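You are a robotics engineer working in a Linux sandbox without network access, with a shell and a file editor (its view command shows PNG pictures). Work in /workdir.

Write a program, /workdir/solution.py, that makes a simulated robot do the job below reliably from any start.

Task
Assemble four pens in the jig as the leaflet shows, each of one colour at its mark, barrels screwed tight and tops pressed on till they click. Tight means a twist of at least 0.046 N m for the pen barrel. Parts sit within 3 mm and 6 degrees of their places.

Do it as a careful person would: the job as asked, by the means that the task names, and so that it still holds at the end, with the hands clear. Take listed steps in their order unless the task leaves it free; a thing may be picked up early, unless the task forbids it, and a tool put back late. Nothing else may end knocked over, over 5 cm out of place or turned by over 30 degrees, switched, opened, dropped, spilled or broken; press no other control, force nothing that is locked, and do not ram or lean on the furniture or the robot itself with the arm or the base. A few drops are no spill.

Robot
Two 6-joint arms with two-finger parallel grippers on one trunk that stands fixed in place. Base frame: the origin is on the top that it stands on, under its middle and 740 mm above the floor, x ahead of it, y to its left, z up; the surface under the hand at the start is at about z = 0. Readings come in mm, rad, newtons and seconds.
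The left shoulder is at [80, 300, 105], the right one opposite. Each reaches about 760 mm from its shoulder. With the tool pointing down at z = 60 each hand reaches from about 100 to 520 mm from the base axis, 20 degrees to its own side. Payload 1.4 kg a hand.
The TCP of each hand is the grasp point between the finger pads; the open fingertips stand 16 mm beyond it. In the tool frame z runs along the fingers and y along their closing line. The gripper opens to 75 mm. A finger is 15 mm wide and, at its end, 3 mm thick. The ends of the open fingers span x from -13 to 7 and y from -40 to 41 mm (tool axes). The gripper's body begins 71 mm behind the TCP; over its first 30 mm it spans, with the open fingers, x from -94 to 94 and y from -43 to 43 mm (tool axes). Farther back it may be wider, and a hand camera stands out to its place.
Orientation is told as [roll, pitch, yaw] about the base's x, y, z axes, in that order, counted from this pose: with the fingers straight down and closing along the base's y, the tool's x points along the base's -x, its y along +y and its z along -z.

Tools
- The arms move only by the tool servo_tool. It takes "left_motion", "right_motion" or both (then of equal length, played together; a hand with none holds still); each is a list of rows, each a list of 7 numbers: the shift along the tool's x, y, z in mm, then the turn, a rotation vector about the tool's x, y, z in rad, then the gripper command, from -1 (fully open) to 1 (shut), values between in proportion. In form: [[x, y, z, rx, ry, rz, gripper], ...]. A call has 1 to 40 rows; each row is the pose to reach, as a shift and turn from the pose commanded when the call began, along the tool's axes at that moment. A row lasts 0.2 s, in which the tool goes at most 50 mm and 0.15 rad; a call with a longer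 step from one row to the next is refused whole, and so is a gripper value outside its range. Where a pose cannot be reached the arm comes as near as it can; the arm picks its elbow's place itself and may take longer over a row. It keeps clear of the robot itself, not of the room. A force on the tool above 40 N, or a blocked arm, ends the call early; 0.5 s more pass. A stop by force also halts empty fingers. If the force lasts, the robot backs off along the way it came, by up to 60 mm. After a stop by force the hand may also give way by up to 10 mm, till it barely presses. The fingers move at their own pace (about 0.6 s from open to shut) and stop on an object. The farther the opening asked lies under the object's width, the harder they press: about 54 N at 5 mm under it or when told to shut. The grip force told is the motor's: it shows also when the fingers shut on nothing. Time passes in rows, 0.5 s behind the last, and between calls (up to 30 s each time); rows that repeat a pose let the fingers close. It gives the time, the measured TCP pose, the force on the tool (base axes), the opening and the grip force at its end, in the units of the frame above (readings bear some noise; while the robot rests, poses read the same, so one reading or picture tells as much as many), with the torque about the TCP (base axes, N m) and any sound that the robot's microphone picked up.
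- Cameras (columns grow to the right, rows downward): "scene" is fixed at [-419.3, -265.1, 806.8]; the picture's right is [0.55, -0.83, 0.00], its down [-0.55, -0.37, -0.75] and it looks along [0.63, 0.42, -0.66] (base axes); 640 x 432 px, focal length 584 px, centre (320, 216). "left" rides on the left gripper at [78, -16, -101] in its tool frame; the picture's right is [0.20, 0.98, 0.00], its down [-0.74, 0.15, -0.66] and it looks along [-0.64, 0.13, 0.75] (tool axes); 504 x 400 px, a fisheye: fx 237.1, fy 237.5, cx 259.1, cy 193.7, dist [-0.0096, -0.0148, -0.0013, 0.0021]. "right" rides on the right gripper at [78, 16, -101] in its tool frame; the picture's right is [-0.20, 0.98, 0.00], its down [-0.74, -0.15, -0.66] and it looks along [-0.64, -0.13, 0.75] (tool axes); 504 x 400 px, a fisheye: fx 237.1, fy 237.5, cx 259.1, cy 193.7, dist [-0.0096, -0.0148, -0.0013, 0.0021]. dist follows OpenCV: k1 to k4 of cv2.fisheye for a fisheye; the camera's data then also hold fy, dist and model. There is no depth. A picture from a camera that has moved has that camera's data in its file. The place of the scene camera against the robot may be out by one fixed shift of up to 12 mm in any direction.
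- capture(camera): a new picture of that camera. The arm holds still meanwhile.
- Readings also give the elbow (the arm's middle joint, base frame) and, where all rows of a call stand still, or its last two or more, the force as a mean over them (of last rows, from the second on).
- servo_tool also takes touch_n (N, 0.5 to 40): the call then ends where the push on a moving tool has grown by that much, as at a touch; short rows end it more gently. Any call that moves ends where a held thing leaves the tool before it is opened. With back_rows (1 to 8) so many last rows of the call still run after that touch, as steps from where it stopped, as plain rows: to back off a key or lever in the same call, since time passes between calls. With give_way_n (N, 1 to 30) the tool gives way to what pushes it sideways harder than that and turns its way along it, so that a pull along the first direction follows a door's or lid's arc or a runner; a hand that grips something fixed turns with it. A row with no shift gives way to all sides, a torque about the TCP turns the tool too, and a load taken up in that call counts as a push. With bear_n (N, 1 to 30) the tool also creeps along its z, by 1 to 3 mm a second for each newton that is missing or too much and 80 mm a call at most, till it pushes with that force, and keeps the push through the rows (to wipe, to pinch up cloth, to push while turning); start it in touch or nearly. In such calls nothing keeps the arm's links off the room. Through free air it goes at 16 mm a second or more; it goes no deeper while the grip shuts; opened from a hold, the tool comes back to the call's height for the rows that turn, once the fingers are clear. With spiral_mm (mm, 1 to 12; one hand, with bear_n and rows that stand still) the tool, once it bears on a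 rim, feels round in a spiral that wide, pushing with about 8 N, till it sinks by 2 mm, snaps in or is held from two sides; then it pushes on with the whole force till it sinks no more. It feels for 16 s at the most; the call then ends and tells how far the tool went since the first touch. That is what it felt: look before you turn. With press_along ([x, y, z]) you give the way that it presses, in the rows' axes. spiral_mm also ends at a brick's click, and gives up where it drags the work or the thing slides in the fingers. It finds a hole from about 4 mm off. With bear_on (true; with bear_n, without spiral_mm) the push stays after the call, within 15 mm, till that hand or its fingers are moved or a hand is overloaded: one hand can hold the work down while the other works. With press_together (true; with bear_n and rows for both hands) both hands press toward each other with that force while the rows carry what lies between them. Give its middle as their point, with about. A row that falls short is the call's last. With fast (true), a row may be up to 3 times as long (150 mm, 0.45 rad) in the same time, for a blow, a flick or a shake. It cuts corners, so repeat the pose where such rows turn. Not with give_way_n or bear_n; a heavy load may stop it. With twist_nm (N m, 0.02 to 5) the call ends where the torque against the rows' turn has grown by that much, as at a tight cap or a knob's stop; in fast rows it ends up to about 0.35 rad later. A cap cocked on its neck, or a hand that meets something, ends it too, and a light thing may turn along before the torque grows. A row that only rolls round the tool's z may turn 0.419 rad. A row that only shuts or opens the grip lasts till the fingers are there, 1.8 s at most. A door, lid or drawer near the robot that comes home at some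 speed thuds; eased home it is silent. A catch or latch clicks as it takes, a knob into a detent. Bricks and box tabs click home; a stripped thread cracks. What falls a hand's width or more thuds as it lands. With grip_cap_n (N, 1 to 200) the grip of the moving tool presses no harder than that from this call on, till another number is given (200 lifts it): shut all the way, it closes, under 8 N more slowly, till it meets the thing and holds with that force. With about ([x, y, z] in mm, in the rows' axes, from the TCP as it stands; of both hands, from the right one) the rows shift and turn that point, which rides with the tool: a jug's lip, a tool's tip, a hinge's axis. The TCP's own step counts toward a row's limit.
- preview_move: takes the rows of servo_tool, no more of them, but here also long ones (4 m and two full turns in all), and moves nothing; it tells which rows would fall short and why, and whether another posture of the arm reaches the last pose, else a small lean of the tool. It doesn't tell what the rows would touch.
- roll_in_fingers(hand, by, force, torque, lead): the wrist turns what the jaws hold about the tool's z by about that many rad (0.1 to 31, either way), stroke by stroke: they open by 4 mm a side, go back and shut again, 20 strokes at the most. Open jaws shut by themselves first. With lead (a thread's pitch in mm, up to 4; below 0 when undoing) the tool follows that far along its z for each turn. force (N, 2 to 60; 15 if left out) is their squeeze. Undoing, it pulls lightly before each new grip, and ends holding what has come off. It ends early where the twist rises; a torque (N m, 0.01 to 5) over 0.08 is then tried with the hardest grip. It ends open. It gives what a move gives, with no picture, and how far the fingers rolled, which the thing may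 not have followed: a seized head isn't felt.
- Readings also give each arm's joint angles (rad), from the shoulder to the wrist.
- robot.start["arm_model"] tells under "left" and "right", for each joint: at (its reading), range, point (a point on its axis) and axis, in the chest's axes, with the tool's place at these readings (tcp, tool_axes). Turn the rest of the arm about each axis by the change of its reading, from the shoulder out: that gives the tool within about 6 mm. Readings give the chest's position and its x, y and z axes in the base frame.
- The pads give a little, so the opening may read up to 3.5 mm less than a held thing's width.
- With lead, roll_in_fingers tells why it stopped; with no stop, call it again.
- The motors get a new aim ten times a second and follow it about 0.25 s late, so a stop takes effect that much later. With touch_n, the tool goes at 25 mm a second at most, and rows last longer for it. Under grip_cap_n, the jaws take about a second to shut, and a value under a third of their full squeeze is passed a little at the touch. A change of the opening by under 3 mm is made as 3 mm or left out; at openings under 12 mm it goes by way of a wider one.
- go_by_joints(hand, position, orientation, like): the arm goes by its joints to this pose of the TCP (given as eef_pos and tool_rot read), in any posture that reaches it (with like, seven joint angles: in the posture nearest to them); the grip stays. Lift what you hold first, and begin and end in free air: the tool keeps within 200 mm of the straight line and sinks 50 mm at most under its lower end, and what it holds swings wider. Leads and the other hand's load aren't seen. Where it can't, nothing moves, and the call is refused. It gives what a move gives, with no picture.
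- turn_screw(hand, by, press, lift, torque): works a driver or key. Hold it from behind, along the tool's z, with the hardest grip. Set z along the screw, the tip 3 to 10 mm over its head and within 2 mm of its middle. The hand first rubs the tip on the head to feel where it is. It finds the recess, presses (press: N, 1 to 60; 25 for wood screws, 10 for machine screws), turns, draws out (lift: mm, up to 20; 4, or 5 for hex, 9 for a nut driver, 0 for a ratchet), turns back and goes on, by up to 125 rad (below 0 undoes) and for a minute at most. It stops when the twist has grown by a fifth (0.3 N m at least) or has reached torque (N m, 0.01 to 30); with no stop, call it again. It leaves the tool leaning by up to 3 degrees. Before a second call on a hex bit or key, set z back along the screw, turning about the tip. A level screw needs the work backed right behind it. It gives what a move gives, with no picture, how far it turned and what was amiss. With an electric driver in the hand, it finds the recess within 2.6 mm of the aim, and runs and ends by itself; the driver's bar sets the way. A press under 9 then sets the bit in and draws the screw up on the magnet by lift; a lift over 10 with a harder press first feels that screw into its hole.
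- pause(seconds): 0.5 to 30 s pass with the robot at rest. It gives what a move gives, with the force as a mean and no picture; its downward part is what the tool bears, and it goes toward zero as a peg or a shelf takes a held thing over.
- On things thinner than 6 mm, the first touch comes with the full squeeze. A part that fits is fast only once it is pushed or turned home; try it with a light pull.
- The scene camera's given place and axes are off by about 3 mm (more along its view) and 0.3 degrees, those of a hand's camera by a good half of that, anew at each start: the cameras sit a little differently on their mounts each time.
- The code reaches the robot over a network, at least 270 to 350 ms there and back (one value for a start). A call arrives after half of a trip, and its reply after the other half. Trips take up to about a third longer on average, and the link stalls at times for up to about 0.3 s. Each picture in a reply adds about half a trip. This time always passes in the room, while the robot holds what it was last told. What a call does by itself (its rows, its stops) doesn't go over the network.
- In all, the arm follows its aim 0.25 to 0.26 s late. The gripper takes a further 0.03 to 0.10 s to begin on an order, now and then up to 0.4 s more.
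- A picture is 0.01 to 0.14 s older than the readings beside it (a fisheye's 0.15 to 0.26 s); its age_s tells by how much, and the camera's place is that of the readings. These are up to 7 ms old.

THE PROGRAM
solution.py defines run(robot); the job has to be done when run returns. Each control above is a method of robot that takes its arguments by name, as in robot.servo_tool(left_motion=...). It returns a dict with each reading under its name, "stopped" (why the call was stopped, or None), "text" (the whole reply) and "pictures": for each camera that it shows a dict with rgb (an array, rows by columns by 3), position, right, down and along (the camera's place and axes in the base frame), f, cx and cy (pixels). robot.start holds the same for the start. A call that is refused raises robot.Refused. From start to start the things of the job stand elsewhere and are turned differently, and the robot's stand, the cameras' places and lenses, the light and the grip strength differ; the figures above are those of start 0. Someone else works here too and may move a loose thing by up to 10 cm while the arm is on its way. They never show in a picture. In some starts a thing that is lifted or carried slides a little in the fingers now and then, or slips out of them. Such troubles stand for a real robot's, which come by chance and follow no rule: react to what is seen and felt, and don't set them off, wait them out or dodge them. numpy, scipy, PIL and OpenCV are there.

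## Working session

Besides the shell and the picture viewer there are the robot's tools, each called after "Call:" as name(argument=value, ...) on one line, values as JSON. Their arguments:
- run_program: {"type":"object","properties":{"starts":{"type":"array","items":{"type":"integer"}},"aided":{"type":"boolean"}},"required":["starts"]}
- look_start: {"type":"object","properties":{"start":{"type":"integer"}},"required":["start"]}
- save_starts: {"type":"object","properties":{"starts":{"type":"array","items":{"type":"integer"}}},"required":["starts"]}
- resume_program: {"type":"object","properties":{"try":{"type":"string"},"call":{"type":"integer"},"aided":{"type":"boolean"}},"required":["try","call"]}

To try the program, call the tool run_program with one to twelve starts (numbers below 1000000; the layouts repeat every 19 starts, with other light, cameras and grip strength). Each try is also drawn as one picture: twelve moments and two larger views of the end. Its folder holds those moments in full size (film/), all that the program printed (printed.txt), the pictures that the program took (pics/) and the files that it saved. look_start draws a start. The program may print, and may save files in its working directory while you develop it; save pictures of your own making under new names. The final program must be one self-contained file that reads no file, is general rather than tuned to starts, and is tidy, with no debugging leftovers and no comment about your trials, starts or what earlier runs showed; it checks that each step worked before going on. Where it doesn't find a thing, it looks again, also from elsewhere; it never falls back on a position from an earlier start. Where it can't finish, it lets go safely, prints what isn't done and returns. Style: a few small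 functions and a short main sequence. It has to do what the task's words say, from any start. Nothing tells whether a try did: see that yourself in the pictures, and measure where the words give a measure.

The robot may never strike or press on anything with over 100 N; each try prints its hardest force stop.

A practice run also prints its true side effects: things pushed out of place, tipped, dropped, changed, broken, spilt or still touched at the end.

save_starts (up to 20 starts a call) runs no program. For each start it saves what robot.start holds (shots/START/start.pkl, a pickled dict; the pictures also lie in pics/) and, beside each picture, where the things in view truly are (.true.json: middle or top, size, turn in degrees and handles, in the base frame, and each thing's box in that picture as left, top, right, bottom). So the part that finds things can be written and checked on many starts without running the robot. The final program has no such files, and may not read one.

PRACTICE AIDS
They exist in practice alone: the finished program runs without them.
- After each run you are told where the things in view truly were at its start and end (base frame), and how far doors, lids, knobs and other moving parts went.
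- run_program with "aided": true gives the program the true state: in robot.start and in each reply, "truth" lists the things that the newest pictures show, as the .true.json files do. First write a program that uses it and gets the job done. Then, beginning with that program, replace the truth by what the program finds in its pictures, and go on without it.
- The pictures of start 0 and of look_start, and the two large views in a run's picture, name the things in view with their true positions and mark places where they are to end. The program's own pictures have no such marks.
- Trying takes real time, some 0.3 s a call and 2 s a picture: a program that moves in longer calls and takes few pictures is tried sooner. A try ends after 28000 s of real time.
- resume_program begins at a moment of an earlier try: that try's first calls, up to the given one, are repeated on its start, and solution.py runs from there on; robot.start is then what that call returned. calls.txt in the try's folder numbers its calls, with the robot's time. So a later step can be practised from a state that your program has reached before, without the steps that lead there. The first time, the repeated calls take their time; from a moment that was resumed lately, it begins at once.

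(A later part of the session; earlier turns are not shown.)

Call:
run_program(starts=[1,2,3,6], aided=true)

```text
start 1: the program crashed; ended at 776 s after 285 calls; force stops 0; side effects: barrel blue is still touched; picture: runs/013_start1/film.png
truly, at the start (base frame, mm): pen grip middle [305.0, 205.0, 33.0], turned -90.0 degrees; ink refill middle [254.0, 264.0, 52.0], turned -90.0 degrees; pen grip middle [205.0, 205.0, 33.0], turned -80.0 degrees; ink refill middle [354.0, 264.0, 52.0], turned -90.0 degrees; pen grip middle [355.0, 205.0, 33.0], turned -70.0 degrees; pen grip middle [255.0, 205.0, 33.0], turned -60.0 degrees; ink refill middle [304.0, 264.0, 52.0], turned -90.0 degrees; pen barrel middle [355.0, -160.0, 38.0], turned -90.0 degrees; pen top middle [205.0, -232.0, 42.0], turned -90.0 degrees; pen barrel middle [255.0, -160.0, 38.0], turned -90.0 degrees; pen top middle [305.0, -232.0, 42.0], turned -90.0 degrees; pen barrel middle [305.0, -160.0, 38.0], turned -90.0 degrees; pen top middle [255.0, -232.0, 42.0], turned -90.0 degrees; pen barrel middle [205.0, -160.0, 38.0], turned -90.0 degrees; pen top middle [355.0, -232.0, 42.0], turned -90.0 degrees; large thumb nut middle [280.0, 430.0, 16.0], turned 90.0 degrees
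truly, at the end (base frame, mm): pen grip middle [230.0, 104.0, 34.0], turned -90.0 degrees; ink refill middle [232.0, 106.0, 67.0], turned -104.0 degrees; pen grip middle [230.0, 48.0, 34.0], turned -90.0 degrees; ink refill middle [231.0, 49.0, 67.0], turned -117.0 degrees; pen grip middle [230.0, -8.0, 34.0], turned -90.0 degrees; ink refill middle [230.0, -7.0, 67.0], turned -122.0 degrees; pen grip middle [230.0, -64.0, 34.0], turned -90.0 degrees; ink refill middle [230.0, -62.0, 67.0], turned -127.0 degrees; pen barrel middle [234.0, 105.0, 167.0], turned -65.0 degrees; pen top middle [205.0, -232.0, 42.0], turned -90.0 degrees; pen barrel middle [255.0, -160.0, 38.0], turned -90.0 degrees; pen top middle [305.0, -232.0, 42.0], turned -90.0 degrees; pen barrel middle [305.0, -160.0, 38.0], turned -90.0 degrees; pen top middle [255.0, -232.0, 42.0], turned -90.0 degrees; pen barrel middle [205.0, -160.0, 38.0], turned -90.0 degrees; pen top middle [355.0, -232.0, 42.0], turned -90.0 degrees
 0.27 -1.9 ] lean [0.02 0.03] hold [ 2.86  0.37 -1.46] [-0.36  0.  ] pen [5.59 2.66] foot 113.9 TRUE ([234.0, 110.0, 149.0], -64.0, 2, [114.0, 185.0])
    settle [-0.03  0.31 -4.08] [ 0.34  5.95  6.1  -2.61  0.63  2.38]
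  look 55 call 263 sup 107/955 miss [0.13 0.35 0.55] lean [0.   0.01] hold [ 2.75  0.35 -1.35] [-0.35  0.  ] pen [5.47 2.78] foot 116.3 TRUE ([236.0, 109.0, 153.0], -65.0, 1, [117.0, 188.0])
  lower 106 left -3.7 off [-0.65 -0.96] F [3.5, 7.4, 3.7] w 12.8
  lower 73 left -2.1 off [-0.11 -1.07] F [2.3, 6.7, 1.4] w 12.8
  lower 55 left 7.0 off [-0.52 -0.78] F [0.1, 0.7, 1.3] w 12.8
  look 56 call 268 sup 98/842 miss [  1.52   1.06 -52.08] lean [-0.01 -0.02] hold [ 2.26  0.37 -0.84] [-0.35  0.01] pen [ 2.77 -1.01] foot 63.9 TRUE ([234.0, 105.0, 99.0], -64.0, 0, [64.0, 134.0])
  look 57 call 273 sup 84/896 miss [-3.27 -7.77  5.72] lean [0.01 0.02] hold [ 2.71  0.31 -1.22] [-0.35  0.  ] pen [5.06 3.41] foot 121.5 TRUE ([232.0, 102.0, 156.0], -64.0, 3, [121.0, 191.0])
    settle [-0.94 -1.3   1.5 ] [ 1.    0.75 -8.53 11.43  0.25 -1.52]
    settle [-0.49  0.09  1.32] [ 1.63 -0.68 -4.22  2.56  1.74  1.13]
  look 58 call 277 sup 96/952 miss [-0.62  0.31  5.52] lean [-0.    0.01] hold [ 2.78  0.34 -1.29] [-0.36  0.  ] pen [4.93 3.62] foot 121.3 TRUE ([234.0, 110.0, 157.0], -64.0, 1, [122.0, 192.0])
  lower 106 left -4.7 off [ 0.32 -0.27] F [-2.3, -4.3, -4.8] w 12.8
  lower 73 left -4.6 off [-0.05 -0.79] F [2.8, 9.1, 3.4] w 12.8
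  lower 55 left 7.4 off [-0.73  0.01] F [-3.4, -9.7, -4.4] w 12.8
  look 59 call 284 sup 95/784 miss [  0.76   2.67 -52.37] lean [-0.   -0.02] hold [ 2.49  0.36 -1.02] [-0.35  0.  ] pen [ 2.29 -0.13] foot 63.6 TRUE ([233.0, 108.0, 99.0], -58.0, 0, [64.0, 134.0])
TIMES {'servo_tool': [195, 475.6556923389435, 2512], 'capture': [90, 94.93946051597595, 0]} total 613.3422083854675 cpu 37.806246507
Traceback (most recent call last):
  File "solution.py", line 1118, in run
    try: _run(Spy(robot))
         ~~~~^^^^^^^^^^^^
  File "solution.py", line 1009, in run
    insert(bench, pick(bench, part), part)
    ~~~~~~^^^^^^^^^^^^^^^^^^^^^^^^^^^^^^^^
  File "solution.py", line 1099, in g
    r = f(*a, **k)
  File "solution.py", line 970, in insert
    raise Trouble("it does not go in")
<run_path>.Trouble: it does not go in

start 2: the program crashed; ended at 813 s after 301 calls; force stops 0; side effects: barrel blue is still touched; picture: runs/013_start2/film.png
truly, at the start (base frame, mm): pen grip middle [355.0, 155.0, 33.0], turned -90.0 degrees; ink refill middle [304.0, 214.0, 52.0], turned -90.0 degrees; pen grip middle [255.0, 155.0, 33.0], turned -80.0 degrees; ink refill middle [404.0, 214.0, 52.0], turned -90.0 degrees; pen grip middle [405.0, 155.0, 33.0], turned -70.0 degrees; ink refill middle [254.0, 214.0, 52.0], turned -90.0 degrees; pen grip middle [305.0, 155.0, 33.0], turned -60.0 degrees; ink refill middle [354.0, 214.0, 52.0], turned -90.0 degrees; pen barrel middle [405.0, -210.0, 38.0], turned -90.0 degrees; pen top middle [255.0, -282.0, 42.0], turned -90.0 degrees; pen barrel middle [305.0, -210.0, 38.0], turned -90.0 degrees; pen top middle [355.0, -282.0, 42.0], turned -90.0 degrees; pen barrel middle [355.0, -210.0, 38.0], turned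 -90.0 degrees; pen top middle [305.0, -282.0, 42.0], turned -90.0 degrees; pen barrel middle [255.0, -210.0, 38.0], turned -90.0 degrees; pen top middle [405.0, -282.0, 42.0], turned -90.0 degrees
truly, at the end (base frame, mm): pen grip middle [280.0, 54.0, 34.0], turned -150.0 degrees; ink refill middle [282.0, 55.0, 67.0], turned -119.0 degrees; pen grip middle [280.0, -2.0, 34.0], turned -90.0 degrees; ink refill middle [280.0, -1.0, 67.0], turned -121.0 degrees; pen grip middle [280.0, -58.0, 34.0], turned -90.0 degrees; ink refill middle [279.0, -56.0, 67.0], turned -119.0 degrees; pen grip middle [280.0, -114.0, 34.0], turned -90.0 degrees; ink refill middle [280.0, -114.0, 67.0], turned -123.0 degrees; pen barrel middle [287.0, 57.0, 160.0], turned -78.0 degrees; pen top middle [255.0, -282.0, 42.0], turned -90.0 degrees; pen barrel middle [305.0, -210.0, 38.0], turned -90.0 degrees; pen top middle [355.0, -282.0, 42.0], turned -90.0 degrees; pen barrel middle [355.0, -210.0, 38.0], turned -90.0 degrees; pen top middle [305.0, -282.0, 42.0], turned -90.0 degrees; pen barrel middle [255.0, -210.0, 38.0], turned -90.0 degrees; pen top middle [405.0, -282.0, 42.0], turned -90.0 degrees
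[-1.24  0.13  7.66 -5.18  0.47 -0.57]
  look 57 call 269 sup 98/1025 miss [ 0.82 -0.37  3.13] lean [-0.  0.] hold [ 0.51  0.16 -2.2 ] [-0.37 -0.  ] pen [ 5.79 -1.67] foot 118.9 TRUE ([286.0, 53.0, 148.0], -78.0, 1, [112.0, 183.0])
  lower 106 left -3.5 off [-0.04  0.18] F [3.2, 3.7, 2.6] w 12.6
  lower 73 left -1.8 off [-0.51 -0.49] F [2.7, 4.5, 1.3] w 12.6
  lower 55 left 14.9 off [-0.48  1.66] F [-1.9, -4.0, 3.4] w 12.6
  look 58 call 279 sup 98/1018 miss [-1.52 -2.87 10.9 ] lean [0.01 0.  ] hold [ 0.56  0.17 -2.24] [-0.37  0.  ] pen [ 7.38 -0.08] foot 126.6 TRUE ([286.0, 53.0, 155.0], -78.0, 1, [120.0, 190.0])
    settle [-0.85 -0.3   0.  ] [ 1.38  2.81 -5.18  7.33 -0.07 -1.18]
  look 59 call 282 sup 98/1004 miss [-1.1   0.19  4.59] lean [0.01 0.01] hold [ 0.61  0.17 -2.3 ] [-0.37  0.  ] pen [ 7.18 -0.68] foot 120.3 TRUE ([286.0, 55.0, 149.0], -78.0, 1, [114.0, 184.0])
  lower 106 left -3.1 off [-0.2   0.09] F [-1.3, -1.3, -3.0] w 12.6
  lower 73 left -2.2 off [-0.96 -0.92] F [1.1, 2.5, 0.7] w 12.6
  lower 55 left 14.9 off [-0.03  0.49] F [-3.4, -5.4, 2.0] w 12.6
  look 60 call 292 sup 98/1010 miss [ 0.11 -3.02 13.56] lean [ 0. -0.] hold [ 0.73  0.2  -2.38] [-0.37  0.  ] pen [6.75 1.26] foot 129.3 TRUE ([286.0, 54.0, 158.0], -77.0, 1, [123.0, 193.0])
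    settle [ 0.71 -0.21 -0.06] [-1.24  2.12 -3.09  1.82  0.89 -0.76]
  look 61 call 295 sup 91/990 miss [0.67 0.87 4.84] lean [-0.  0.] hold [ 0.66  0.18 -2.31] [-0.37  0.  ] pen [6.89 0.54] foot 120.6 TRUE ([287.0, 57.0, 149.0], -78.0, 1, [114.0, 184.0])
  lower 106 left -3.1 off [0.31 0.3 ] F [3.5, 4.3, 1.8] w 12.6
  lower 73 left -1.9 off [-0.15 -1.34] F [0.6, 2.4, 1.3] w 12.6
  lower 55 left 14.9 off [0.99 1.1 ] F [-3.6, -6.4, 1.6] w 12.6
TIMES {'servo_tool': [209, 527.9990336894989, 2723], 'capture': [92, 96.89507722854614, 0]} total 668.6753759384155 cpu 38.450722668
Traceback (most recent call last):
  File "solution.py", line 1118, in run
    try: _run(Spy(robot))
         ~~~~^^^^^^^^^^^^
  File "solution.py", line 1009, in run
    insert(bench, pick(bench, part), part)
    ~~~~~~^^^^^^^^^^^^^^^^^^^^^^^^^^^^^^^^
  File "solution.py", line 1099, in g
    r = f(*a, **k)
  File "solution.py", line 970, in insert
    raise Trouble("it does not go in")
<run_path>.Trouble: it does not go in

start 3: the program crashed; ended at 167 s after 56 calls; force stops 0; side effects: none; picture: runs/013_start3/film.png
truly, at the start (base frame, mm): pen grip middle [255.0, 205.0, 33.0], turned -90.0 degrees; ink refill middle [204.0, 264.0, 52.0], turned -90.0 degrees; ink refill middle [304.0, 264.0, 52.0], turned -90.0 degrees; pen grip middle [305.0, 205.0, 33.0], turned -70.0 degrees; ink refill middle [254.0, 264.0, 52.0], turned -90.0 degrees; pen barrel middle [305.0, -160.0, 38.0], turned -90.0 degrees; pen top middle [155.0, -232.0, 42.0], turned -90.0 degrees; pen barrel middle [205.0, -160.0, 38.0], turned -90.0 degrees; pen top middle [255.0, -232.0, 42.0], turned -90.0 degrees; pen barrel middle [255.0, -160.0, 38.0], turned -90.0 degrees; pen top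 middle [205.0, -232.0, 42.0], turned -90.0 degrees; pen barrel middle [155.0, -160.0, 38.0], turned -90.0 degrees; pen top middle [305.0, -232.0, 42.0], turned -90.0 degrees; large thumb nut middle [230.0, 430.0, 16.0], turned 90.0 degrees; leaflet middle [491.0, -51.0, 133.0], turned -87.0 degrees; large thumb nut middle [170.0, 430.0, 16.0], turned 90.0 degrees
truly, at the end (base frame, mm): pen grip middle [255.0, 205.0, 33.0], turned -90.0 degrees; ink refill middle [204.0, 264.0, 52.0], turned -90.0 degrees; ink refill middle [304.0, 264.0, 52.0], turned -90.0 degrees; pen grip middle [180.0, -8.0, 34.0], turned -90.0 degrees; ink refill middle [154.0, 264.0, 52.0], turned -90.0 degrees; pen grip middle [180.0, -64.0, 34.0], turned -90.0 degrees; ink refill middle [254.0, 264.0, 52.0], turned -90.0 degrees; pen barrel middle [305.0, -160.0, 38.0], turned -90.0 degrees; pen top middle [155.0, -232.0, 42.0], turned -90.0 degrees; pen barrel middle [205.0, -160.0, 38.0], turned -90.0 degrees; pen top middle [255.0, -232.0, 42.0], turned -90.0 degrees; pen barrel middle [255.0, -160.0, 38.0], turned -90.0 degrees; pen top middle [205.0, -232.0, 42.0], turned -90.0 degrees; pen barrel middle [155.0, -160.0, 38.0], turned -90.0 degrees; pen top middle [305.0, -232.0, 42.0], turned -90.0 degrees; large thumb nut middle [170.0, 430.0, 16.0], turned 90.0 degrees
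[-0.01  0.  ] hold [-0.23 -0.04 -0.43] [-0.09  0.  ] pen [0. 0.] foot 37.7 TRUE ([180.0, -7.0, 68.0], -90.0, 1, [38.0, 98.0])
  lower 24 left 1.1 off [0.81 0.57] F [-0.4, 0.5, -0.5] w 12.0
  lower 18 left 1.4 off [0.63 0.32] F [-0.8, 1.9, -0.6] w 12.0
  lower 0 left 3.8 off [0.38 0.36] F [-0.8, 1.8, 0.6] w 12.0
  look 10 call 51 sup 0/273 miss [  0.64  -0.11 -29.82] lean [-0.01  0.01] hold [-0.23 -0.04 -0.43] [-0.09  0.  ] pen [0. 0.] foot 4.2 TRUE ([180.0, -8.0, 34.0], -90.0, 0, [4.0, 64.0])
    grip (36,) 36.0 0.1
PICK red grip call 53 robot 158.2 real 126
  plan left tilt 6 heading -51
   TEXT 56 ["left hand out of reach, approached as far as the arm can: row 4 (row 4: the arm would meet the robot's body; short by 7.0 mm and 0.0 rad)"]
TIMES {'servo_tool': [40, 86.89229965209961, 508], 'capture': [16, 17.761746168136597, 0]} total 129.90285539627075 cpu 19.868446072
Traceback (most recent call last):
  File "solution.py", line 1118, in run
    try: _run(Spy(robot))
         ~~~~^^^^^^^^^^^^
  File "solution.py", line 1009, in run
    insert(bench, pick(bench, part), part)
                  ~~~~^^^^^^^^^^^^^
  File "solution.py", line 1099, in g
    r = f(*a, **k)
  File "solution.py", line 879, in pick
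    approach(bench, arm, part, grasp, [play_of([part], part.pose, (0.5, 0.5, 0), (0.01, 0.01, 0))])
    ~~~~~~~~^^^^^^^^^^^^^^^^^^^^^^^^^^^^^^^^^^^^^^^^^^^^^^^^^^^^^^^^^^^^^^^^^^^^^^^^^^^^^^^^^^^^^^^
  File "solution.py", line 858, in approach
    bench.go(arm, arm.raised(goal(), goal()[2, 3] + 35))
    ~~~~~~~~^^^^^^^^^^^^^^^^^^^^^^^^^^^^^^^^^^^^^^^^^^^^
  File "solution.py", line 698, in go
    arm.travel(pose, self.clearance(arm))
    ~~~~~~~~~~^^^^^^^^^^^^^^^^^^^^^^^^^^^
  File "solution.py", line 566, in travel
    self.move(self.arc(stop), rest=1)
    ~~~~~~~~~^^^^^^^^^^^^^^^^^^^^^^^^
  File "solution.py", line 517, in move
    self.follow([q + FRICTION * shake * (-1) ** (k // 2) for k, q in enumerate(commands)] + path[-1:])
    ~~~~~~~~~~~^^^^^^^^^^^^^^^^^^^^^^^^^^^^^^^^^^^^^^^^^^^^^^^^^^^^^^^^^^^^^^^^^^^^^^^^^^^^^^^^^^^^^^^
  File "solution.py", line 512, in follow
    raise Trouble(f"the {self.side} arm did not get through: {self.reply['stopped'] or 'out of reach'}")
<run_path>.Trouble: the left arm did not get through: out of reach

start 6: the program crashed; ended at 666 s after 249 calls; force stops 0; side effects: barrel red is still touched; picture: runs/013_start6/film.png
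truly, at the start (base frame, mm): pen grip middle [355.0, 305.0, 33.0], turned -90.0 degrees; ink refill middle [304.0, 364.0, 52.0], turned -90.0 degrees; pen grip middle [255.0, 305.0, 33.0], turned -80.0 degrees; ink refill middle [404.0, 364.0, 52.0], turned -90.0 degrees; pen grip middle [405.0, 305.0, 33.0], turned -70.0 degrees; ink refill middle [254.0, 364.0, 52.0], turned -90.0 degrees; pen grip middle [305.0, 305.0, 33.0], turned -60.0 degrees; ink refill middle [354.0, 364.0, 52.0], turned -90.0 degrees; pen barrel middle [405.0, -60.0, 38.0], turned -90.0 degrees; pen top middle [255.0, -132.0, 42.0], turned -90.0 degrees; pen barrel middle [305.0, -60.0, 38.0], turned -90.0 degrees; pen top middle [355.0, -132.0, 42.0], turned -90.0 degrees; pen barrel middle [355.0, -60.0, 38.0], turned -90.0 degrees; pen top middle [305.0, -132.0, 42.0], turned -90.0 degrees; pen barrel middle [255.0, -60.0, 38.0], turned -90.0 degrees; pen top middle [405.0, -132.0, 42.0], turned -90.0 degrees
truly, at the end (base frame, mm): pen grip middle [280.0, 204.0, 34.0], turned -89.0 degrees; pen grip middle [280.0, 148.0, 34.0], turned -90.0 degrees; ink refill middle [279.0, 149.0, 67.0], turned -99.0 degrees; pen grip middle [280.0, 92.0, 34.0], turned -90.0 degrees; ink refill middle [279.0, 93.0, 67.0], turned -109.0 degrees; pen grip middle [280.0, 36.0, 34.0], turned -90.0 degrees; ink refill middle [280.0, 37.0, 67.0], turned -116.0 degrees; pen barrel middle [280.0, 204.0, 94.0], turned -69.0 degrees; pen top middle [255.0, -132.0, 42.0], turned -90.0 degrees; pen barrel middle [276.0, 140.0, 147.0], turned -68.0 degrees; pen top middle [355.0, -132.0, 42.0], turned -90.0 degrees; pen barrel middle [355.0, -60.0, 38.0], turned -90.0 degrees; pen top middle [305.0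, -132.0, 42.0], turned -90.0 degrees; pen barrel middle [255.0, -60.0, 38.0], turned -90.0 degrees; pen top middle [405.0, -132.0, 42.0], turned -90.0 degrees; large thumb nut middle [270.0, 530.0, 16.0], turned 90.0 degrees
 0.01 -0.  ] hold [ 0.47 -0.03 -0.22] [-0.34  0.  ] pen [ 0.21 -0.84] foot 59.5 TRUE ([280.0, 204.0, 94.0], -69.0, 0, [59.0, 129.0])
    grip (36,) 35.8 0.0
PICK red barrel call 234 robot 627.2 real 464
  plan right tilt 26 heading 40
  look 49 call 237 sup 64/776 miss [13.82  1.04 29.54] foot 3.0 lean [ 0. -0.] off [-53.   3.  20.  76.  32. -37.] TRUE ([305.0, -60.0, 38.0], -90.0, 0, [3.0, 73.0])
    settle [-0.37 -1.1  -0.05] [-0.47 -0.03 -0.99  5.62  2.14 -0.88]
  look 50 call 239 sup 57/692 miss [ 0.43  1.04 -0.44] foot 3.0 lean [ 0. -0.] off [-55.   9.  14.  75.  30. -40.] TRUE ([305.0, -60.0, 38.0], -90.0, 0, [3.0, 73.0])
    grip (0, 25) 12.7 25.5
INSERT red barrel call 241 robot 645.7 real 476
  look 51 call 249 sup 82/1199 miss [ -4.47 -11.09  -2.98] lean [0.01 0.03] hold [ 1.1   0.1  -1.04] [-0.42  0.  ] pen [-0.14  3.58] foot 113.0 TRUE ([276.0, 139.0, 147.0], -68.0, 2, [112.0, 183.0])
solution.py:506: RuntimeWarning: invalid value encountered in divide
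  return list(path + 0.75 * abs(FRICTION) * np.clip(steps / pace * 10, -1, 1))
TIMES {'servo_tool': [172, 364.43290090560913, 2141], 'capture': [77, 73.0606107711792, 0]} total 493.2533977031708 cpu 52.109821923
Traceback (most recent call last):
  File "solution.py", line 1118, in run
    try: _run(Spy(robot))
         ~~~~^^^^^^^^^^^^
  File "solution.py", line 1009, in run
    insert(bench, pick(bench, part), part)
    ~~~~~~^^^^^^^^^^^^^^^^^^^^^^^^^^^^^^^^
  File "solution.py", line 1099, in g
    r = f(*a, **k)
  File "solution.py", line 963, in insert
    line_up(bench, arm, part, eyes)
    ~~~~~~~^^^^^^^^^^^^^^^^^^^^^^^^
  File "solution.py", line 903, in line_up
    arm.settle(arm.line(carrying(bench, arm, part, recipe.mouth + 5), 8))
    ~~~~~~~~~~^^^^^^^^^^^^^^^^^^^^^^^^^^^^^^^^^^^^^^^^^^^^^^^^^^^^^^^^^^^
  File "solution.py", line 1099, in g
    r = f(*a, **k)
  File "solution.py", line 522, in settle
    self.follow(self.lead(path) + [path[-1] + FRICTION * size for size in np.repeat(sizes, 2)] + path[-1:])
    ~~~~~~~~~~~^^^^^^^^^^^^^^^^^^^^^^^^^^^^^^^^^^^^^^^^^^^^^^^^^^^^^^^^^^^^^^^^^^^^^^^^^^^^^^^^^^^^^^^^^^^^
  File "solution.py", line 510, in follow
    raise Trouble(f"the {self.side} arm cannot reach that far")
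<run_path>.Trouble: the right arm cannot reach that far
```

```bash
cd /workdir/runs; ls; cat 013_start1/printed.txt | cut -c1-260
```

```text
002_start17
003_start0
004_start0
005_start0
005_start1
006_start0
007_start0
008_start0
009_start0
010_start0
011_start0
012_start0
013_start1
013_start2
013_start3
013_start6
mark [205.47  19.84] -90.4 ['blue', 'red', 'green', 'black'] 
barrel [ 282.94 -160.56] -0.6 ['black', 'red', 'green', 'blue'] 
refill [286.38 264.63] -0.5 ['green', 'blue', 'black', 'red'] 
grip [285.82 204.58] -0.5 ['red', 'black', 'blue', 'green'] [ 7.24 29.93 58.54 23.74]
top [ 282.65 -230.68] -0.5 ['blue', 'green', 'red', 'black'] 
left [  4.89  -3.68  -3.2  -14.05  10.28  -1.63]
right [-36.83   2.56   8.47  12.45 -18.56  83.4 ]
left [ -0.2   -5.01  -6.15 -15.08   5.38  -7.95]
right [-42.09  -0.31   7.91   5.91 -24.41  78.42]
left [  0.92   7.53 -13.85 -14.21   0.16  -7.34]
right [-40.27  14.48  -4.6    4.42 -41.85  80.91]
mount [1.27 1.19 0.5 ]
mount [ 1.08 -0.24 -1.43]
PICK black grip call 14 robot None real 46
  plan left tilt 6 heading -30
  look 1 call 17 sup 32/813 miss [-0.59  2.33 35.38] foot 3.0 lean [-0.  0.] off [  1.  -8.  -1. -18.   2.  -8.] TRUE ([255.0, 205.0, 33.0], -60.0, 0, [3.0, 63.0])
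    settle [-1.21  1.13 -0.87] [-2.24  0.08  3.97  1.31  0.08  0.55]
  look 2 call 19 sup 25/679 miss [-1.75 -0.85 -0.98] foot 3.0 lean [-0.  0.] off [ -0.  -7.  -0. -19.   3.  -9.] TRUE ([255.0, 205.0, 33.0], -60.0, 0, [3.0, 63.0])
    grip (0, 25) 12.2 21.4
INSERT black grip call 21 robot 67.2 real 60
  look 3 call 25 sup 8/316 miss [-3.37  1.06  9.97] lean [-0. -0.] hold [-1.92  0.01 -1.28] [-0.08  0.  ] pen [0. 0.] foot 44.0 TRUE ([226.0, -63.0, 74.0], -90.0, 1, [44.0, 104.0])
    settle [-0.64 -0.28 -1.14] [ 3.22  3.77 -1.23  0.97  3.5  -0.26]
  look 4 call 27 sup 7/302 miss [ 0.68 -0.82  4.72] lean [-0.02  0.01] hold [-2.34  0.13 -2.39] [-0.06 -0.  ] pen [0. 0.] foot 38.7 TRUE ([230.0, -64.0, 68.0], -90.0, 1, [38.0, 98.0])
  lower 24 left 4.3 off [ 1.06 -0.88] F [-3.4, 6.4, -1.9] w 12.2
  lower 18 left 3.9 off [ 0.51 -0.39] F [-4.0, 7.8, -2.0] w 12.2
  lower 0 left 5.2 off [-0.3  -0.93] F [-1.2, 0.2, 2.6] w 12.2
  look 5 call 31 sup 0/239 miss [  0.79  -0.66 -28.16] lean [-0.    0.01] hold [-2.34  0.13 -2.39] [-0.06 -0.  ] pen [0. 0.] foot 5.8 TRUE ([230.0, -64.0, 35.0], -90.0, 1, [5.0, 65.0])
    grip (36,) 36.2 0.0
PICK green grip call 33 robot 99.5 real 85
  plan left tilt 6 heading -36
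  look 6 call 37 sup 28/334 miss [ 5.13  1.13 37.49] foot 3.0 lean [-0.  0.] off [  3.  -6.  -5. -16.   6.  -3.] TRUE ([355.0, 205.0, 33.0], -70.0, 0, [3.0, 63.0])
    settle [-0.31 -1.4  -0.23] [ 1.94  0.8  -0.24 -0.54 -4.65  0.95]
  look 7 call 39 sup 23/238 miss [ 0.41  1.86 -0.9 ] foot 3.0 lean [-0.  0.] off [  2.  -4.  -4. -16.   3.  -4.] TRUE ([355.0, 205.0, 33.0], -70.0, 0, [3.0, 63.0])
    settle [ 0.44 -1.35 -0.72] [ 2.59  4.28 -2.55 -1.3  -1.1   3.15]
  look 8 call 41 sup 22/229 miss [ 0.84  0.74 -0.67] foot 3.0 lean [-0.  0.] off [  2.  -6.  -3. -17.   3.  -5.] TRUE ([355.0, 205.0, 33.0], -70.0, 0, [3.0, 63.0])
    grip (0, 25) 12.1 21.9
INSERT green grip call 43 robot 130.5 real 100
  look 9 call 47 sup 12/411 miss [-2.3   2.2  12.18] lean [-0.01  0.  ] hold [ 0.7   0.09 -0.88] [-0.09 -0.  ] pen [0. 0.] foot 46.2 TRUE ([226.0, -5.0, 77.0], -89.0, 0, [47.0, 107.0])
    settle [ 0.53  0.64 -1.04] [-0.64  0.94  2.98 -2.03  3.07 -0.96]
  look 10 call 49 sup 11/375 miss [ 0.98 -0.42  4.2 ] lean [-0.01  0.01] hold [ 0.38  0.15 -1.53] [-0.08 -0.01] pen [0. 0.] foot 38.2 TRUE ([229.0, -7.0, 68.0], -89.0, 1, [38.0, 98.0])
  lower 24 left 1.3 off [0.3  0.76] F [-3.1, 3.6, -1.7] w 12.1
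  lower 18 left 2.1 off [ 0.85 -0.53] F [-0.4, 0.4, 0.1] w 12.1
  lower 0 left 4.4 off [ 0.35 -2.06] F [0.2, 0.2, 1.4] w 12.1
  look 11 call 53 sup 0/281 miss [  1.35  -1.35 -29.2 ] lean [-0.01  0.01] hold [ 0.38  0.15 -1.53] [-0.08 -0.01] pen [0. 0.] foot 4.8 TRUE ([230.0, -8.0, 35.0], -89.0, 1, [5.0, 65.0])
    grip (36,) 36.0 0.0
PICK red grip call 55 robot 162.1 real 124
  plan left tilt 6 heading -53
  look 12 call 59 sup 28/539 miss [ 3.88 -0.57 38.36] foot 3.0 lean [0. 0.] off [ -2.  -7.  -0. -19.   6. -12.] TRUE ([205.0, 205.0, 33.0], -80.0, 0, [3.0, 63.0])
    settle [ 0.02  0.42 -0.16] [-2.78 -2.03  1.98 -1.08 -1.57 -3.13]
  look 13 call 61 sup 29/429 miss [-0.56 -0.46 -0.27] foot 3.0 lean [0. 0.] off [ -6.  -6.  -0. -19.   4. -13.] TRUE ([205.0, 205.0, 33.0], -80.0, 0, [3.0, 63.0])
    grip (0, 25) 12.2 20.8
INSERT red grip call 63 robot 186.6 real 137
  look 14 call 67 sup 10/450 miss [-3.86 -0.39 10.05] lean [-0.01  0.01] hold [-1.37  0.05 -1.48] [-0.07 -0.  ] pen [0. 0.] foot 44.1 TRUE ([225.0, 48.0, 73.0], -90.0, 1, [43.0, 103.0])
    settle [ 0.22  0.15 -1.02] [-0.49  2.9   0.76 -1.11  0.98  0.95]
  look 15 call 69 sup 10/447 miss [0.45 0.41 3.63] lean [-0. -0.] hold [-1.23  0.05 -1.38] [-0.07 -0.  ] pen [0. 0.] foot 37.6 TRUE ([230.0, 49.0, 67.0], -90.0, 2, [36.0, 97.0])
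  lower 24 left 1.0 off [-0.11  0.73] F [-0.8, 2.5, 0.2] w 12.2
  lower 18 left 1.3 off [0.04 0.25] F [-1.7, 1.5, -0.7] w 12.2
  lower 0 left 4.7 off [ 0.56 -0.86] F [-0.4, 0.3, 1.4] w 12.2
  look 16 call 73 sup 0/332 miss [  0.85  -0.56 -29.05] lean [-0.01  0.01] hold [-1.23  0.05 -1.38] [-0.07 -0.  ] pen [0. 0.] foot 5.0 TRUE ([230.0, 48.0, 34.0], -90.0, 2, [4.0, 64.0])
    grip (36,) 36.2 0.0
PICK blue grip call 75 robot 217.7 real 162
  plan left tilt 6 heading -61
  look 17 call 79 sup 29/566 miss [ 5.11  1.34 38.96] foot 3.0 lean [-0. -0.] off [  4.  -7.  -2. -18.   6.  -3.] TRUE ([305.0, 205.0, 33.0], -90.0, 0, [3.0, 63.0])
    settle [-0.53 -0.6   0.38] [ 2.04 -2.29  0.8   0.38 -0.98  1.56]
  look 18 call 81 sup 27/489 miss [-0.57 -0.34  0.24] foot 3.0 lean [-0. -0.] off [ -2.  -4.  -5. -15.   3.  -7.] TRUE ([305.0, 205.0, 33.0], -90.0, 0, [3.0, 63.0])
    grip (0, 25) 12.2 21.1
INSERT blue grip call 83 robot 241.5 real 174
  look 19 call 87 sup 10/419 miss [-1.3   0.93  9.16] lean [-0.  0.] hold [-0.91  0.07 -0.26] [-0.08 -0.01] pen [0. 0.] foot 43.2 TRUE ([228.0, 105.0, 74.0], -90.0, 1, [43.0, 104.0])
    settle [-0.3   0.49 -0.76] [-0.57 -0.51  3.69 -1.92 -0.2   0.53]
  look 20 call 89 sup 11/400 miss [-0.43  0.36  4.13] lean [-0.  0.] hold [-0.85  0.1  -0.43] [-0.08 -0.  ] pen [0. 0.] foot 38.1 TRUE ([229.0, 105.0, 69.0], -90.0, 1, [39.0, 99.0])
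  lower 24 left 0.7 off [-0.34  0.24] F [-1.6, 2.3, -1.3] w 12.2
  lower 18 left 0.2 off [-0.11 -0.34] F [0.1, -0.6, 0.6] w 12.2
  lower 0 left 3.2 off [ 0.68 -1.  ] F [0.8, -0.2, 1.6] w 12.2
  look 21 call 93 sup 0/327 miss [  1.03  -1.1  -31.07] lean [-0.    0.01] hold [-0.85  0.1  -0.43] [-0.08 -0.  ] pen [0. 0.] foot 2.9 TRUE ([230.0, 104.0, 34.0], -90.0, 1, [4.0, 64.0])
    grip (36,) 36.2 0.0
PICK black refill call 95 robot 272.0 real 196
  plan left tilt 15 heading -29
  look 22 call 99 sup 60/675 miss [10.44  1.81 37.19] foot 3.0 lean [-0.02 -0.01] off [  2.  -7.  -5. -15.   2.  -5.] TRUE ([304.0, 264.0, 52.0], -90.0, 1, [3.0, 101.0])
    settle [-0.25 -1.33  0.33] [ 3.39  0.68 -1.96  2.12 -2.06  3.89]
  look 23 call 101 sup 58/528 miss [-0.21  1.49  0.28] foot 3.0 lean [-0.02 -0.02] off [  2.  -9.  -3. -16.   2.  -6.] TRUE ([304.0, 264.0, 52.0], -90.0, 1, [3.0, 101.0])
    settle [-0.44 -0.14  0.01] [ 0.1   0.96 -1.04  2.81 -1.    0.28]
  look 24 call 103 sup 57/534 miss [-0.39  0.48 -0.13] foot 3.0 lean [-0.02 -0.02] off [  1.  -9.  -2. -16.  -1.  -8.] TRUE ([304.0, 264.0, 52.0], -90.0, 1, [3.0, 101.0])
    grip (0, 20) 4.7 24.7
INSERT black refill call 105 robot 302.1 real 211
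  look 25 call 111 sup 42/1058 miss [-5.42  3.35  8.52] lean [ 0.02 -0.02] hold [-0.21 -0.3  -0.84] [-0.26 -0.01] pen [0.24 0.8 ] foot 72.5 TRUE ([226.0, -61.0, 122.0], -126.0, 1, [73.0, 171.0])
    settle [-0.07  0.51 -0.59] [ 1.16  3.06 -2.53  4.58  3.73  0.07]
  look 26 call 114 sup 43/1033 miss [-0.05  1.34  3.68] lean [ 0.   -0.01] hold [-0.4  -0.32 -0.57] [-0.26 -0.01] pen [0.06 0.91] foot 67.7 TRUE ([230.0, -63.0, 117.0], -127.0, 0, [68.0, 166.0])
  lower 54 left -3.9 off [0.43 1.1 ] F [0.5, -0.9, -1.1] w 4.7
  lower 32 left -4.6 off [0.04 2.21] F [0.8, -1.1, -2.0] w 4.7
  lower 14 left 2.7 off [-0.    1.74] F [-1.2, 3.0, 0.2] w 4.7
  look 27 call 119 sup 50/1009 miss [  0.11  -0.07 -47.32] lean [-0.01  0.01] hold [-0.28 -0.24 -0.51] [-0.26 -0.01] pen [0.25 1.74] foot 16.6 TRUE ([230.0, -62.0, 67.0], -127.0, 1, [18.0, 116.0])
    grip (36,) 35.8 0.0
PICK green refill call 121 robot 340.8 real 240
  plan left tilt 10 heading -29
  look 28 call 125 sup 60/772 miss [ 8.63  0.15 39.36] foot 3.0 lean [-0.02 -0.01] off [ -2. -13.  -0. -18.   4.  -7.] TRUE ([204.0, 264.0, 52.0], -90.0, 1, [3.0, 101.0])
    settle [ 1.28 -0.62  0.02] [-0.4   1.77 -1.03 -4.53 -3.19 -4.61]
  look 29 call 127 sup 58/744 miss [ 1.21  0.01 -0.7 ] foot 3.0 lean [-0.02 -0.01] off [ -4. -13.   1. -20.   2.  -9.] TRUE ([204.0, 264.0, 52.0], -90.0, 1, [3.0, 101.0])
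    grip (0, 20) 5.0 13.2
INSERT green refill call 129 robot 364.9 real 252
  look 30 call 136 sup 50/1330 miss [-6.21 -1.13  8.13] lean [ 0.03 -0.01] hold [ 1.67 -0.29 -0.81] [-0.18 -0.01] pen [-0.07  0.71] foot 72.1 TRUE ([225.0, -10.0, 121.0], -122.0, 2, [72.0, 171.0])
    settle [0.27 0.31 0.59] [-0.06 -1.55 -0.29  0.43  2.54  1.22]
  look 31 call 139 sup 51/1374 miss [ 1.15 -0.18  5.9 ] lean [-0.01  0.  ] hold [ 1.56 -0.27 -0.76] [-0.17 -0.01] pen [-0.02  0.63] foot 69.9 TRUE ([231.0, -8.0, 119.0], -122.0, 0, [70.0, 168.0])
  lower 54 left -2.3 off [0.68 0.37] F [0.8, 0.9, -1.9] w 4.7
  lower 32 left -2.4 off [0.06 1.64] F [1.7, -2.9, 0.8] w 4.7
  lower 14 left 3.3 off [-0.5   1.13] F [-1.6, 1.1, 0.6] w 4.7
  look 32 call 144 sup 48/1305 miss [ -0.3   -0.24 -47.01] lean [-0.    0.01] hold [ 1.42 -0.22 -0.72] [-0.17 -0.01] pen [0.25 1.34] foot 17.0 TRUE ([230.0, -7.0, 67.0], -122.0, 0, [18.0, 116.0])
    grip (36,) 35.8 0.0
PICK red refill call 146 robot 404.8 real 286
  plan left tilt 8 heading -29
  look 33 call 150 sup 58/178 miss [ 6.85  1.21 35.25] foot 3.0 lean [-0.03 -0.01] off [  2. -10.  -0. -19.   1.  -4.] TRUE ([354.0, 264.0, 52.0], -90.0, 1, [3.0, 101.0])
    settle [-0.25 -0.1  -1.05] [-1.11  2.03  1.87 -0.99 -3.69 -3.58]
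  look 34 call 152 sup 58/123 miss [-0.76  0.11 -0.89] foot 3.0 lean [-0.02 -0.01] off [  2.  -6.  -5. -15.   1.  -2.] TRUE ([354.0, 264.0, 52.0], -90.0, 1, [3.0, 101.0])
    grip (0, 20) 4.4 57.0
INSERT red refill call 154 robot 426.2 real 299
  look 35 call 161 sup 46/1536 miss [-2.67  2.3   9.96] lean [ 0.02 -0.01] hold [-0.29 -0.27 -1.58] [-0.13 -0.01] pen [0.17 0.14] foot 74.0 TRUE ([229.0, 49.0, 123.0], -117.0, 1, [73.0, 172.0])
    settle [ 0.65  0.7  -0.54] [-1.82 -2.86  5.47 -4.38  2.46  0.73]
  look 36 call 164 sup 45/1532 miss [0.59 0.61 4.07] lean [0. 0.] hold [-0.06 -0.25 -1.66] [-0.13 -0.  ] pen [0.08 0.12] foot 68.1 TRUE ([231.0, 48.0, 117.0], -117.0, 1, [68.0, 166.0])
  lower 54 left -0.4 off [ 0.07 -0.04] F [1.0, -0.5, -1.3] w 4.7
  lower 32 left -1.0 off [-0.61 -0.26] F [0.4, 0.7, -1.0] w 4.7
  lower 14 left 4.0 off [-0.9   0.67] F [-0.3, 1.0, 3.5] w 4.7
  look 37 call 169 sup 43/1459 miss [ -0.11  -0.76 -46.58] lean [-0.01  0.02] hold [-0.05 -0.21 -1.65] [-0.12 -0.01] pen [0.59 1.56] foot 17.4 TRUE ([230.0, 49.0, 67.0], -117.0, 1, [18.0, 116.0])
    grip (36,) 35.8 0.1
PICK blue refill call 171 robot 464.3 real 331
  plan left tilt 6 heading -29
  look 38 call 175 sup 59/706 miss [ 3.89  0.7  35.29] foot 3.0 lean [-0.02 -0.01] off [  3.  -7.  -4. -17.   4.  -6.] TRUE ([254.0, 264.0, 52.0], -90.0, 1, [3.0, 101.0])
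    settle [ 0.5  -0.45 -0.06] [ 0.86 -0.27  0.23 -2.64 -0.76  0.69]
  look 39 call 177 sup 59/634 miss [ 0.7   0.21 -0.77] foot 3.0 lean [-0.02 -0.01] off [ -2.  -7.  -2. -20.  -1. -10.] TRUE ([254.0, 264.0, 52.0], -90.0, 1, [3.0, 101.0])
    grip (0, 20) 4.7 22.9
INSERT blue refill call 179 robot 487.2 real 343
  look 40 call 186 sup 44/1632 miss [-1.69 -0.3  10.2 ] lean [0.01 0.01] hold [ 0.64 -0.21 -0.63] [-0.08 -0.01] pen [-0.07  0.21] foot 74.2 TRUE ([229.0, 104.0, 123.0], -110.0, 2, [74.0, 172.0])
    settle [ 0.03  0.15 -0.39] [-0.86 -0.09  1.71 -1.12 -0.48  0.54]
  look 41 call 189 sup 44/1630 miss [-1.05  0.39  4.68] lean [ 0. -0.] hold [ 0.54 -0.19 -0.61] [-0.08 -0.01] pen [-0.01 -0.43] foot 68.7 TRUE ([229.0, 104.0, 117.0], -110.0, 1, [68.0, 166.0])
  lower 54 left -0.5 off [-0.07  0.32] F [0.4, -2.1, 0.8] w 4.7
  lower 32 left -2.7 off [-0.87  0.36] F [0.8, -2.1, 0.1] w 4.7
  lower 14 left 4.1 off [-0.41 -0.94] F [-0.6, -0.3, 4.6] w 4.7
  look 42 call 194 sup 43/1508 miss [  0.58  -0.28 -45.81] lean [-0.    0.01] hold [ 0.23 -0.14 -0.56] [-0.08 -0.01] pen [-0.86  0.31] foot 18.2 TRUE ([230.0, 105.0, 67.0], -110.0, 1, [18.0, 116.0])
    grip (36,) 35.8 0.0
PICK blue barrel call 196 robot 524.7 real 372
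  plan right tilt 22 heading 40
  look 43 call 200 sup 64/282 miss [12.54 -1.34 32.54] foot 3.0 lean [ 0. -0.] off [-34.   8.  -5.  16. -32.  84.] TRUE ([355.0, -160.0, 38.0], -90.0, 0, [3.0, 73.0])
    settle [-1.27 -0.4  -2.06] [ 0.17  0.93  6.58 -2.86 -0.7  -0.61]
  look 44 call 202 sup 58/217 miss [-2.29  0.69 -1.94] foot 3.0 lean [-0.  0.] off [-35.  14. -11.  21. -26.  83.] TRUE ([355.0, -160.0, 38.0], -90.0, 0, [3.0, 73.0])
    settle [0.57 0.18 2.25] [ 1.9  -3.34 -4.92  4.07  4.41  1.04]
  look 45 call 204 sup 58/215 miss [ 1.86 -0.36  1.61] foot 3.0 lean [-0. -0.] off [-33.  14. -11.  22. -26.  83.] TRUE ([355.0, -160.0, 38.0], -90.0, 0, [3.0, 73.0])
    settle [ 0.34 -0.55  0.53] [-1.24  1.06 -3.6   4.14  0.78 -2.53]
  look 46 call 206 sup 61/219 miss [0.36 0.65 0.65] foot 3.0 lean [-0. -0.] off [-33.  13. -11.  20. -26.  84.] TRUE ([355.0, -160.0, 38.0], -90.0, 0, [3.0, 73.0])
    grip (0, 25) 13.0 18.0
INSERT blue barrel call 208 robot 560.4 real 392
  look 47 call 216 sup 86/894 miss [-9.42 -8.05 10.8 ] lean [0.01 0.02] hold [ 1.38  0.1  -0.29] [-0.37 -0.  ] pen [1.9  0.17] foot 126.8 TRUE ([223.0, 97.0, 161.0], -63.0, 1, [126.0, 196.0])
    settle [ 1.42 -0.17  3.19] [-3.06 -1.51 -9.65  3.42 -0.45 -2.19]
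    settle [ 0.76 -1.32 -0.21] [-3.4  -1.99  3.53  0.96 -1.87 -1.07]
    settle [-0.4  -0.32 -0.63] [ 0.77 -0.61  3.17 -0.21  0.6  -0.01]
  look 48 call 221 sup 87/918 miss [ 1.37 -0.51  3.51] lean [-0.01 -0.01] hold [ 1.97  0.18 -0.79] [-0.36 -0.  ] pen [1.56 0.17] foot 119.5 TRUE ([233.0, 104.0, 155.0], -64.0, 0, [120.0, 190.0])
  lower 106 left -4.9 off [ 0.76 -2.44] F [-0.6, -2.3, -3.1] w 12.8
  lower 73 left -4.5 off [ 0.75 -1.77] F [1.7, 4.8, 0.8] w 12.8
  lower 55 left 8.2 off [ 0.19 -0.63] F [-1.8, -5.8, 0.1] w 12.8
  look 49 call 231 sup 93/920 miss [-2.91 -4.85 13.05] lean [0.01 0.  ] hold [ 2.22  0.24 -1.02] [-0.36  0.  ] pen [5.03 2.75] foot 128.9 TRUE ([233.0, 103.0, 164.0], -64.0, 1, [129.0, 199.0])
    settle [ 0.48 -0.05 -0.39] [-1.08  5.59 -8.19  5.9  -0.16 -0.19]
  look 50 call 234 sup 103/958 miss [-0.86  0.58  3.69] lean [0. 0.] hold [ 2.5   0.3  -1.25] [-0.35  0.  ] pen [5.17 2.53] foot 119.5 TRUE ([235.0, 108.0, 155.0], -64.0, 1, [120.0, 190.0])
  lower 106 left -6.1 off [-1.41 -0.52] F [3.0, 6.3, 4.1] w 12.8
  lower 73 left -6.0 off [-1. -1.] F [1.0, 2.1, -0.3] w 12.8
  lower 55 left 7.8 off [-0.92 -0.33] F [-2.8, -5.9, -0.4] w 12.8
  look 51 call 244 sup 97/937 miss [-1.29 -3.14 12.39] lean [0.01 0.  ] hold [ 2.74  0.37 -1.45] [-0.35  0.  ] pen [5.41 2.86] foot 128.2 TRUE ([235.0, 105.0, 163.0], -64.0, 1, [128.0, 198.0])
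    settle [ 0.35  0.96 -0.64] [  0.1    7.75 -10.43   4.19   0.17   1.21]
  look 52 call 247 sup 108/963 miss [0.11 1.61 3.81] lean [0. 0.] hold [ 2.7   0.37 -1.42] [-0.36  0.  ] pen [5.17 3.06] foot 119.6 TRUE ([235.0, 110.0, 155.0], -65.0, 1, [120.0, 190.0])
  lower 106 left -6.0 off [-1.28 -0.92] F [2.7, 8.5, 3.7] w 12.8
  lower 73 left -5.0 off [-0.89 -1.91] F [0.9, 1.6, -0.7] w 12.8
  lower 55 left 7.6 off [-1.05 -0.32] F [-1.7, -5.1, 0.4] w 12.8
  look 53 call 257 sup 104/961 miss [ 0.44 -3.05 10.26] lean [ 0. -0.] hold [ 2.89  0.41 -1.51] [-0.35  0.  ] pen [5.16 4.17] foot 126.0 TRUE ([236.0, 107.0, 161.0], -65.0, 1, [126.0, 196.0])
    settle [ 0.05 -0.04 -5.4 ] [-0.84  8.56  6.64 -0.76 -2.24 -1.4 ]
  look 54 call 260 sup 97/932 miss [-1.75  0.27 -1.9 ] lean [0.02 0.03] hold [ 2.86  0.37 -1.46] [-0.36  0.  ] pen [5.59 2.66] foot 113.9 TRUE ([234.0, 110.0, 149.0], -64.0, 2, [114.0, 185.0])
    settle [-0.03  0.31 -4.08] [ 0.34  5.95  6.1  -2.61  0.63  2.38]
  look 55 call 263 sup 107/955 miss [0.13 0.35 0.55] lean [0.   0.01] hold [ 2.75  0.35 -1.35] [-0.35  0.  ] pen [5.47 2.78] foot 116.3 TRUE ([236.0, 109.0, 153.0], -65.0, 1, [117.0, 188.0])
  lower 106 left -3.7 off [-0.65 -0.96] F [3.5, 7.4, 3.7] w 12.8
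  lower 73 left -2.1 off [-0.11 -1.07] F [2.3, 6.7, 1.4] w 12.8
  lower 55 left 7.0 off [-0.52 -0.78] F [0.1, 0.7, 1.3] w 12.8
  look 56 call 268 sup 98/842 miss [  1.52   1.06 -52.08] lean [-0.01 -0.02] hold [ 2.26  0.37 -0.84] [-0.35  0.01] pen [ 2.77 -1.01] foot 63.9 TRUE ([234.0, 105.0, 99.0], -64.0, 0, [64.0, 134.0])
  look 57 call 273 sup 84/896 miss [-3.27 -7.77  5.72] lean [0.01 0.02] hold [ 2.71  0.31 -1.22] [-0.35  0.  ] pen [5.06 3.41] foot 121.5 TRUE ([232.0, 102.0, 156.0], -64.0, 3, [121.0, 191.0])
    settle [-0.94 -1.3   1.5 ] [ 1.    0.75 -8.53 11.43  0.25 -1.52]
    settle [-0.49  0.09  1.32] [ 1.63 -0.68 -4.22  2.56  1.74  1.13]
  look 58 call 277 sup 96/952 miss [-0.62  0.31  5.52] lean [-0.    0.01] hold [ 2.78  0.34 -1.29] [-0.36  0.  ] pen [4.93 3.62] foot 121.3 TRUE ([234.0, 110.0, 157.0], -64.0, 1, [122.0, 192.0])
  lower 106 left -4.7 off [ 0.32 -0.27] F [-2.3, -4.3, -4.8] w 12.8
  lower 73 left -4.6 off [-0.05 -0.79] F [2.8, 9.1, 3.4] w 12.8
  lower 55 left 7.4 off [-0.73  0.01] F [-3.4, -9.7, -4.4] w 12.8
  look 59 call 284 sup 95/784 miss [  0.76   2.67 -52.37] lean [-0.   -0.02] hold [ 2.49  0.36 -1.02] [-0.35  0.  ] pen [ 2.29 -0.13] foot 63.6 TRUE ([233.0, 108.0, 99.0], -58.0, 0, [64.0, 134.0])
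TIMES {'servo_tool': [195, 475.6556923389435, 2512], 'capture': [90, 94.93946051597595, 0]} total 613.3422083854675 cpu 37.806246507
Traceback (most recent call last):
  File "solution.py", line 1118, in run
    try: _run(Spy(robot))
         ~~~~^^^^^^^^^^^^
  File "solution.py", line 1009, in run
    insert(bench, pick(bench, part), part)
    ~~~~~~^^^^^^^^^^^^^^^^^^^^^^^^^^^^^^^^
  File "solution.py", line 1099, in g
    r = f(*a, **k)
  File "solution.py", line 970, in insert
    raise Trouble("it does not go in")
<run_path>.Trouble: it does not go in
```

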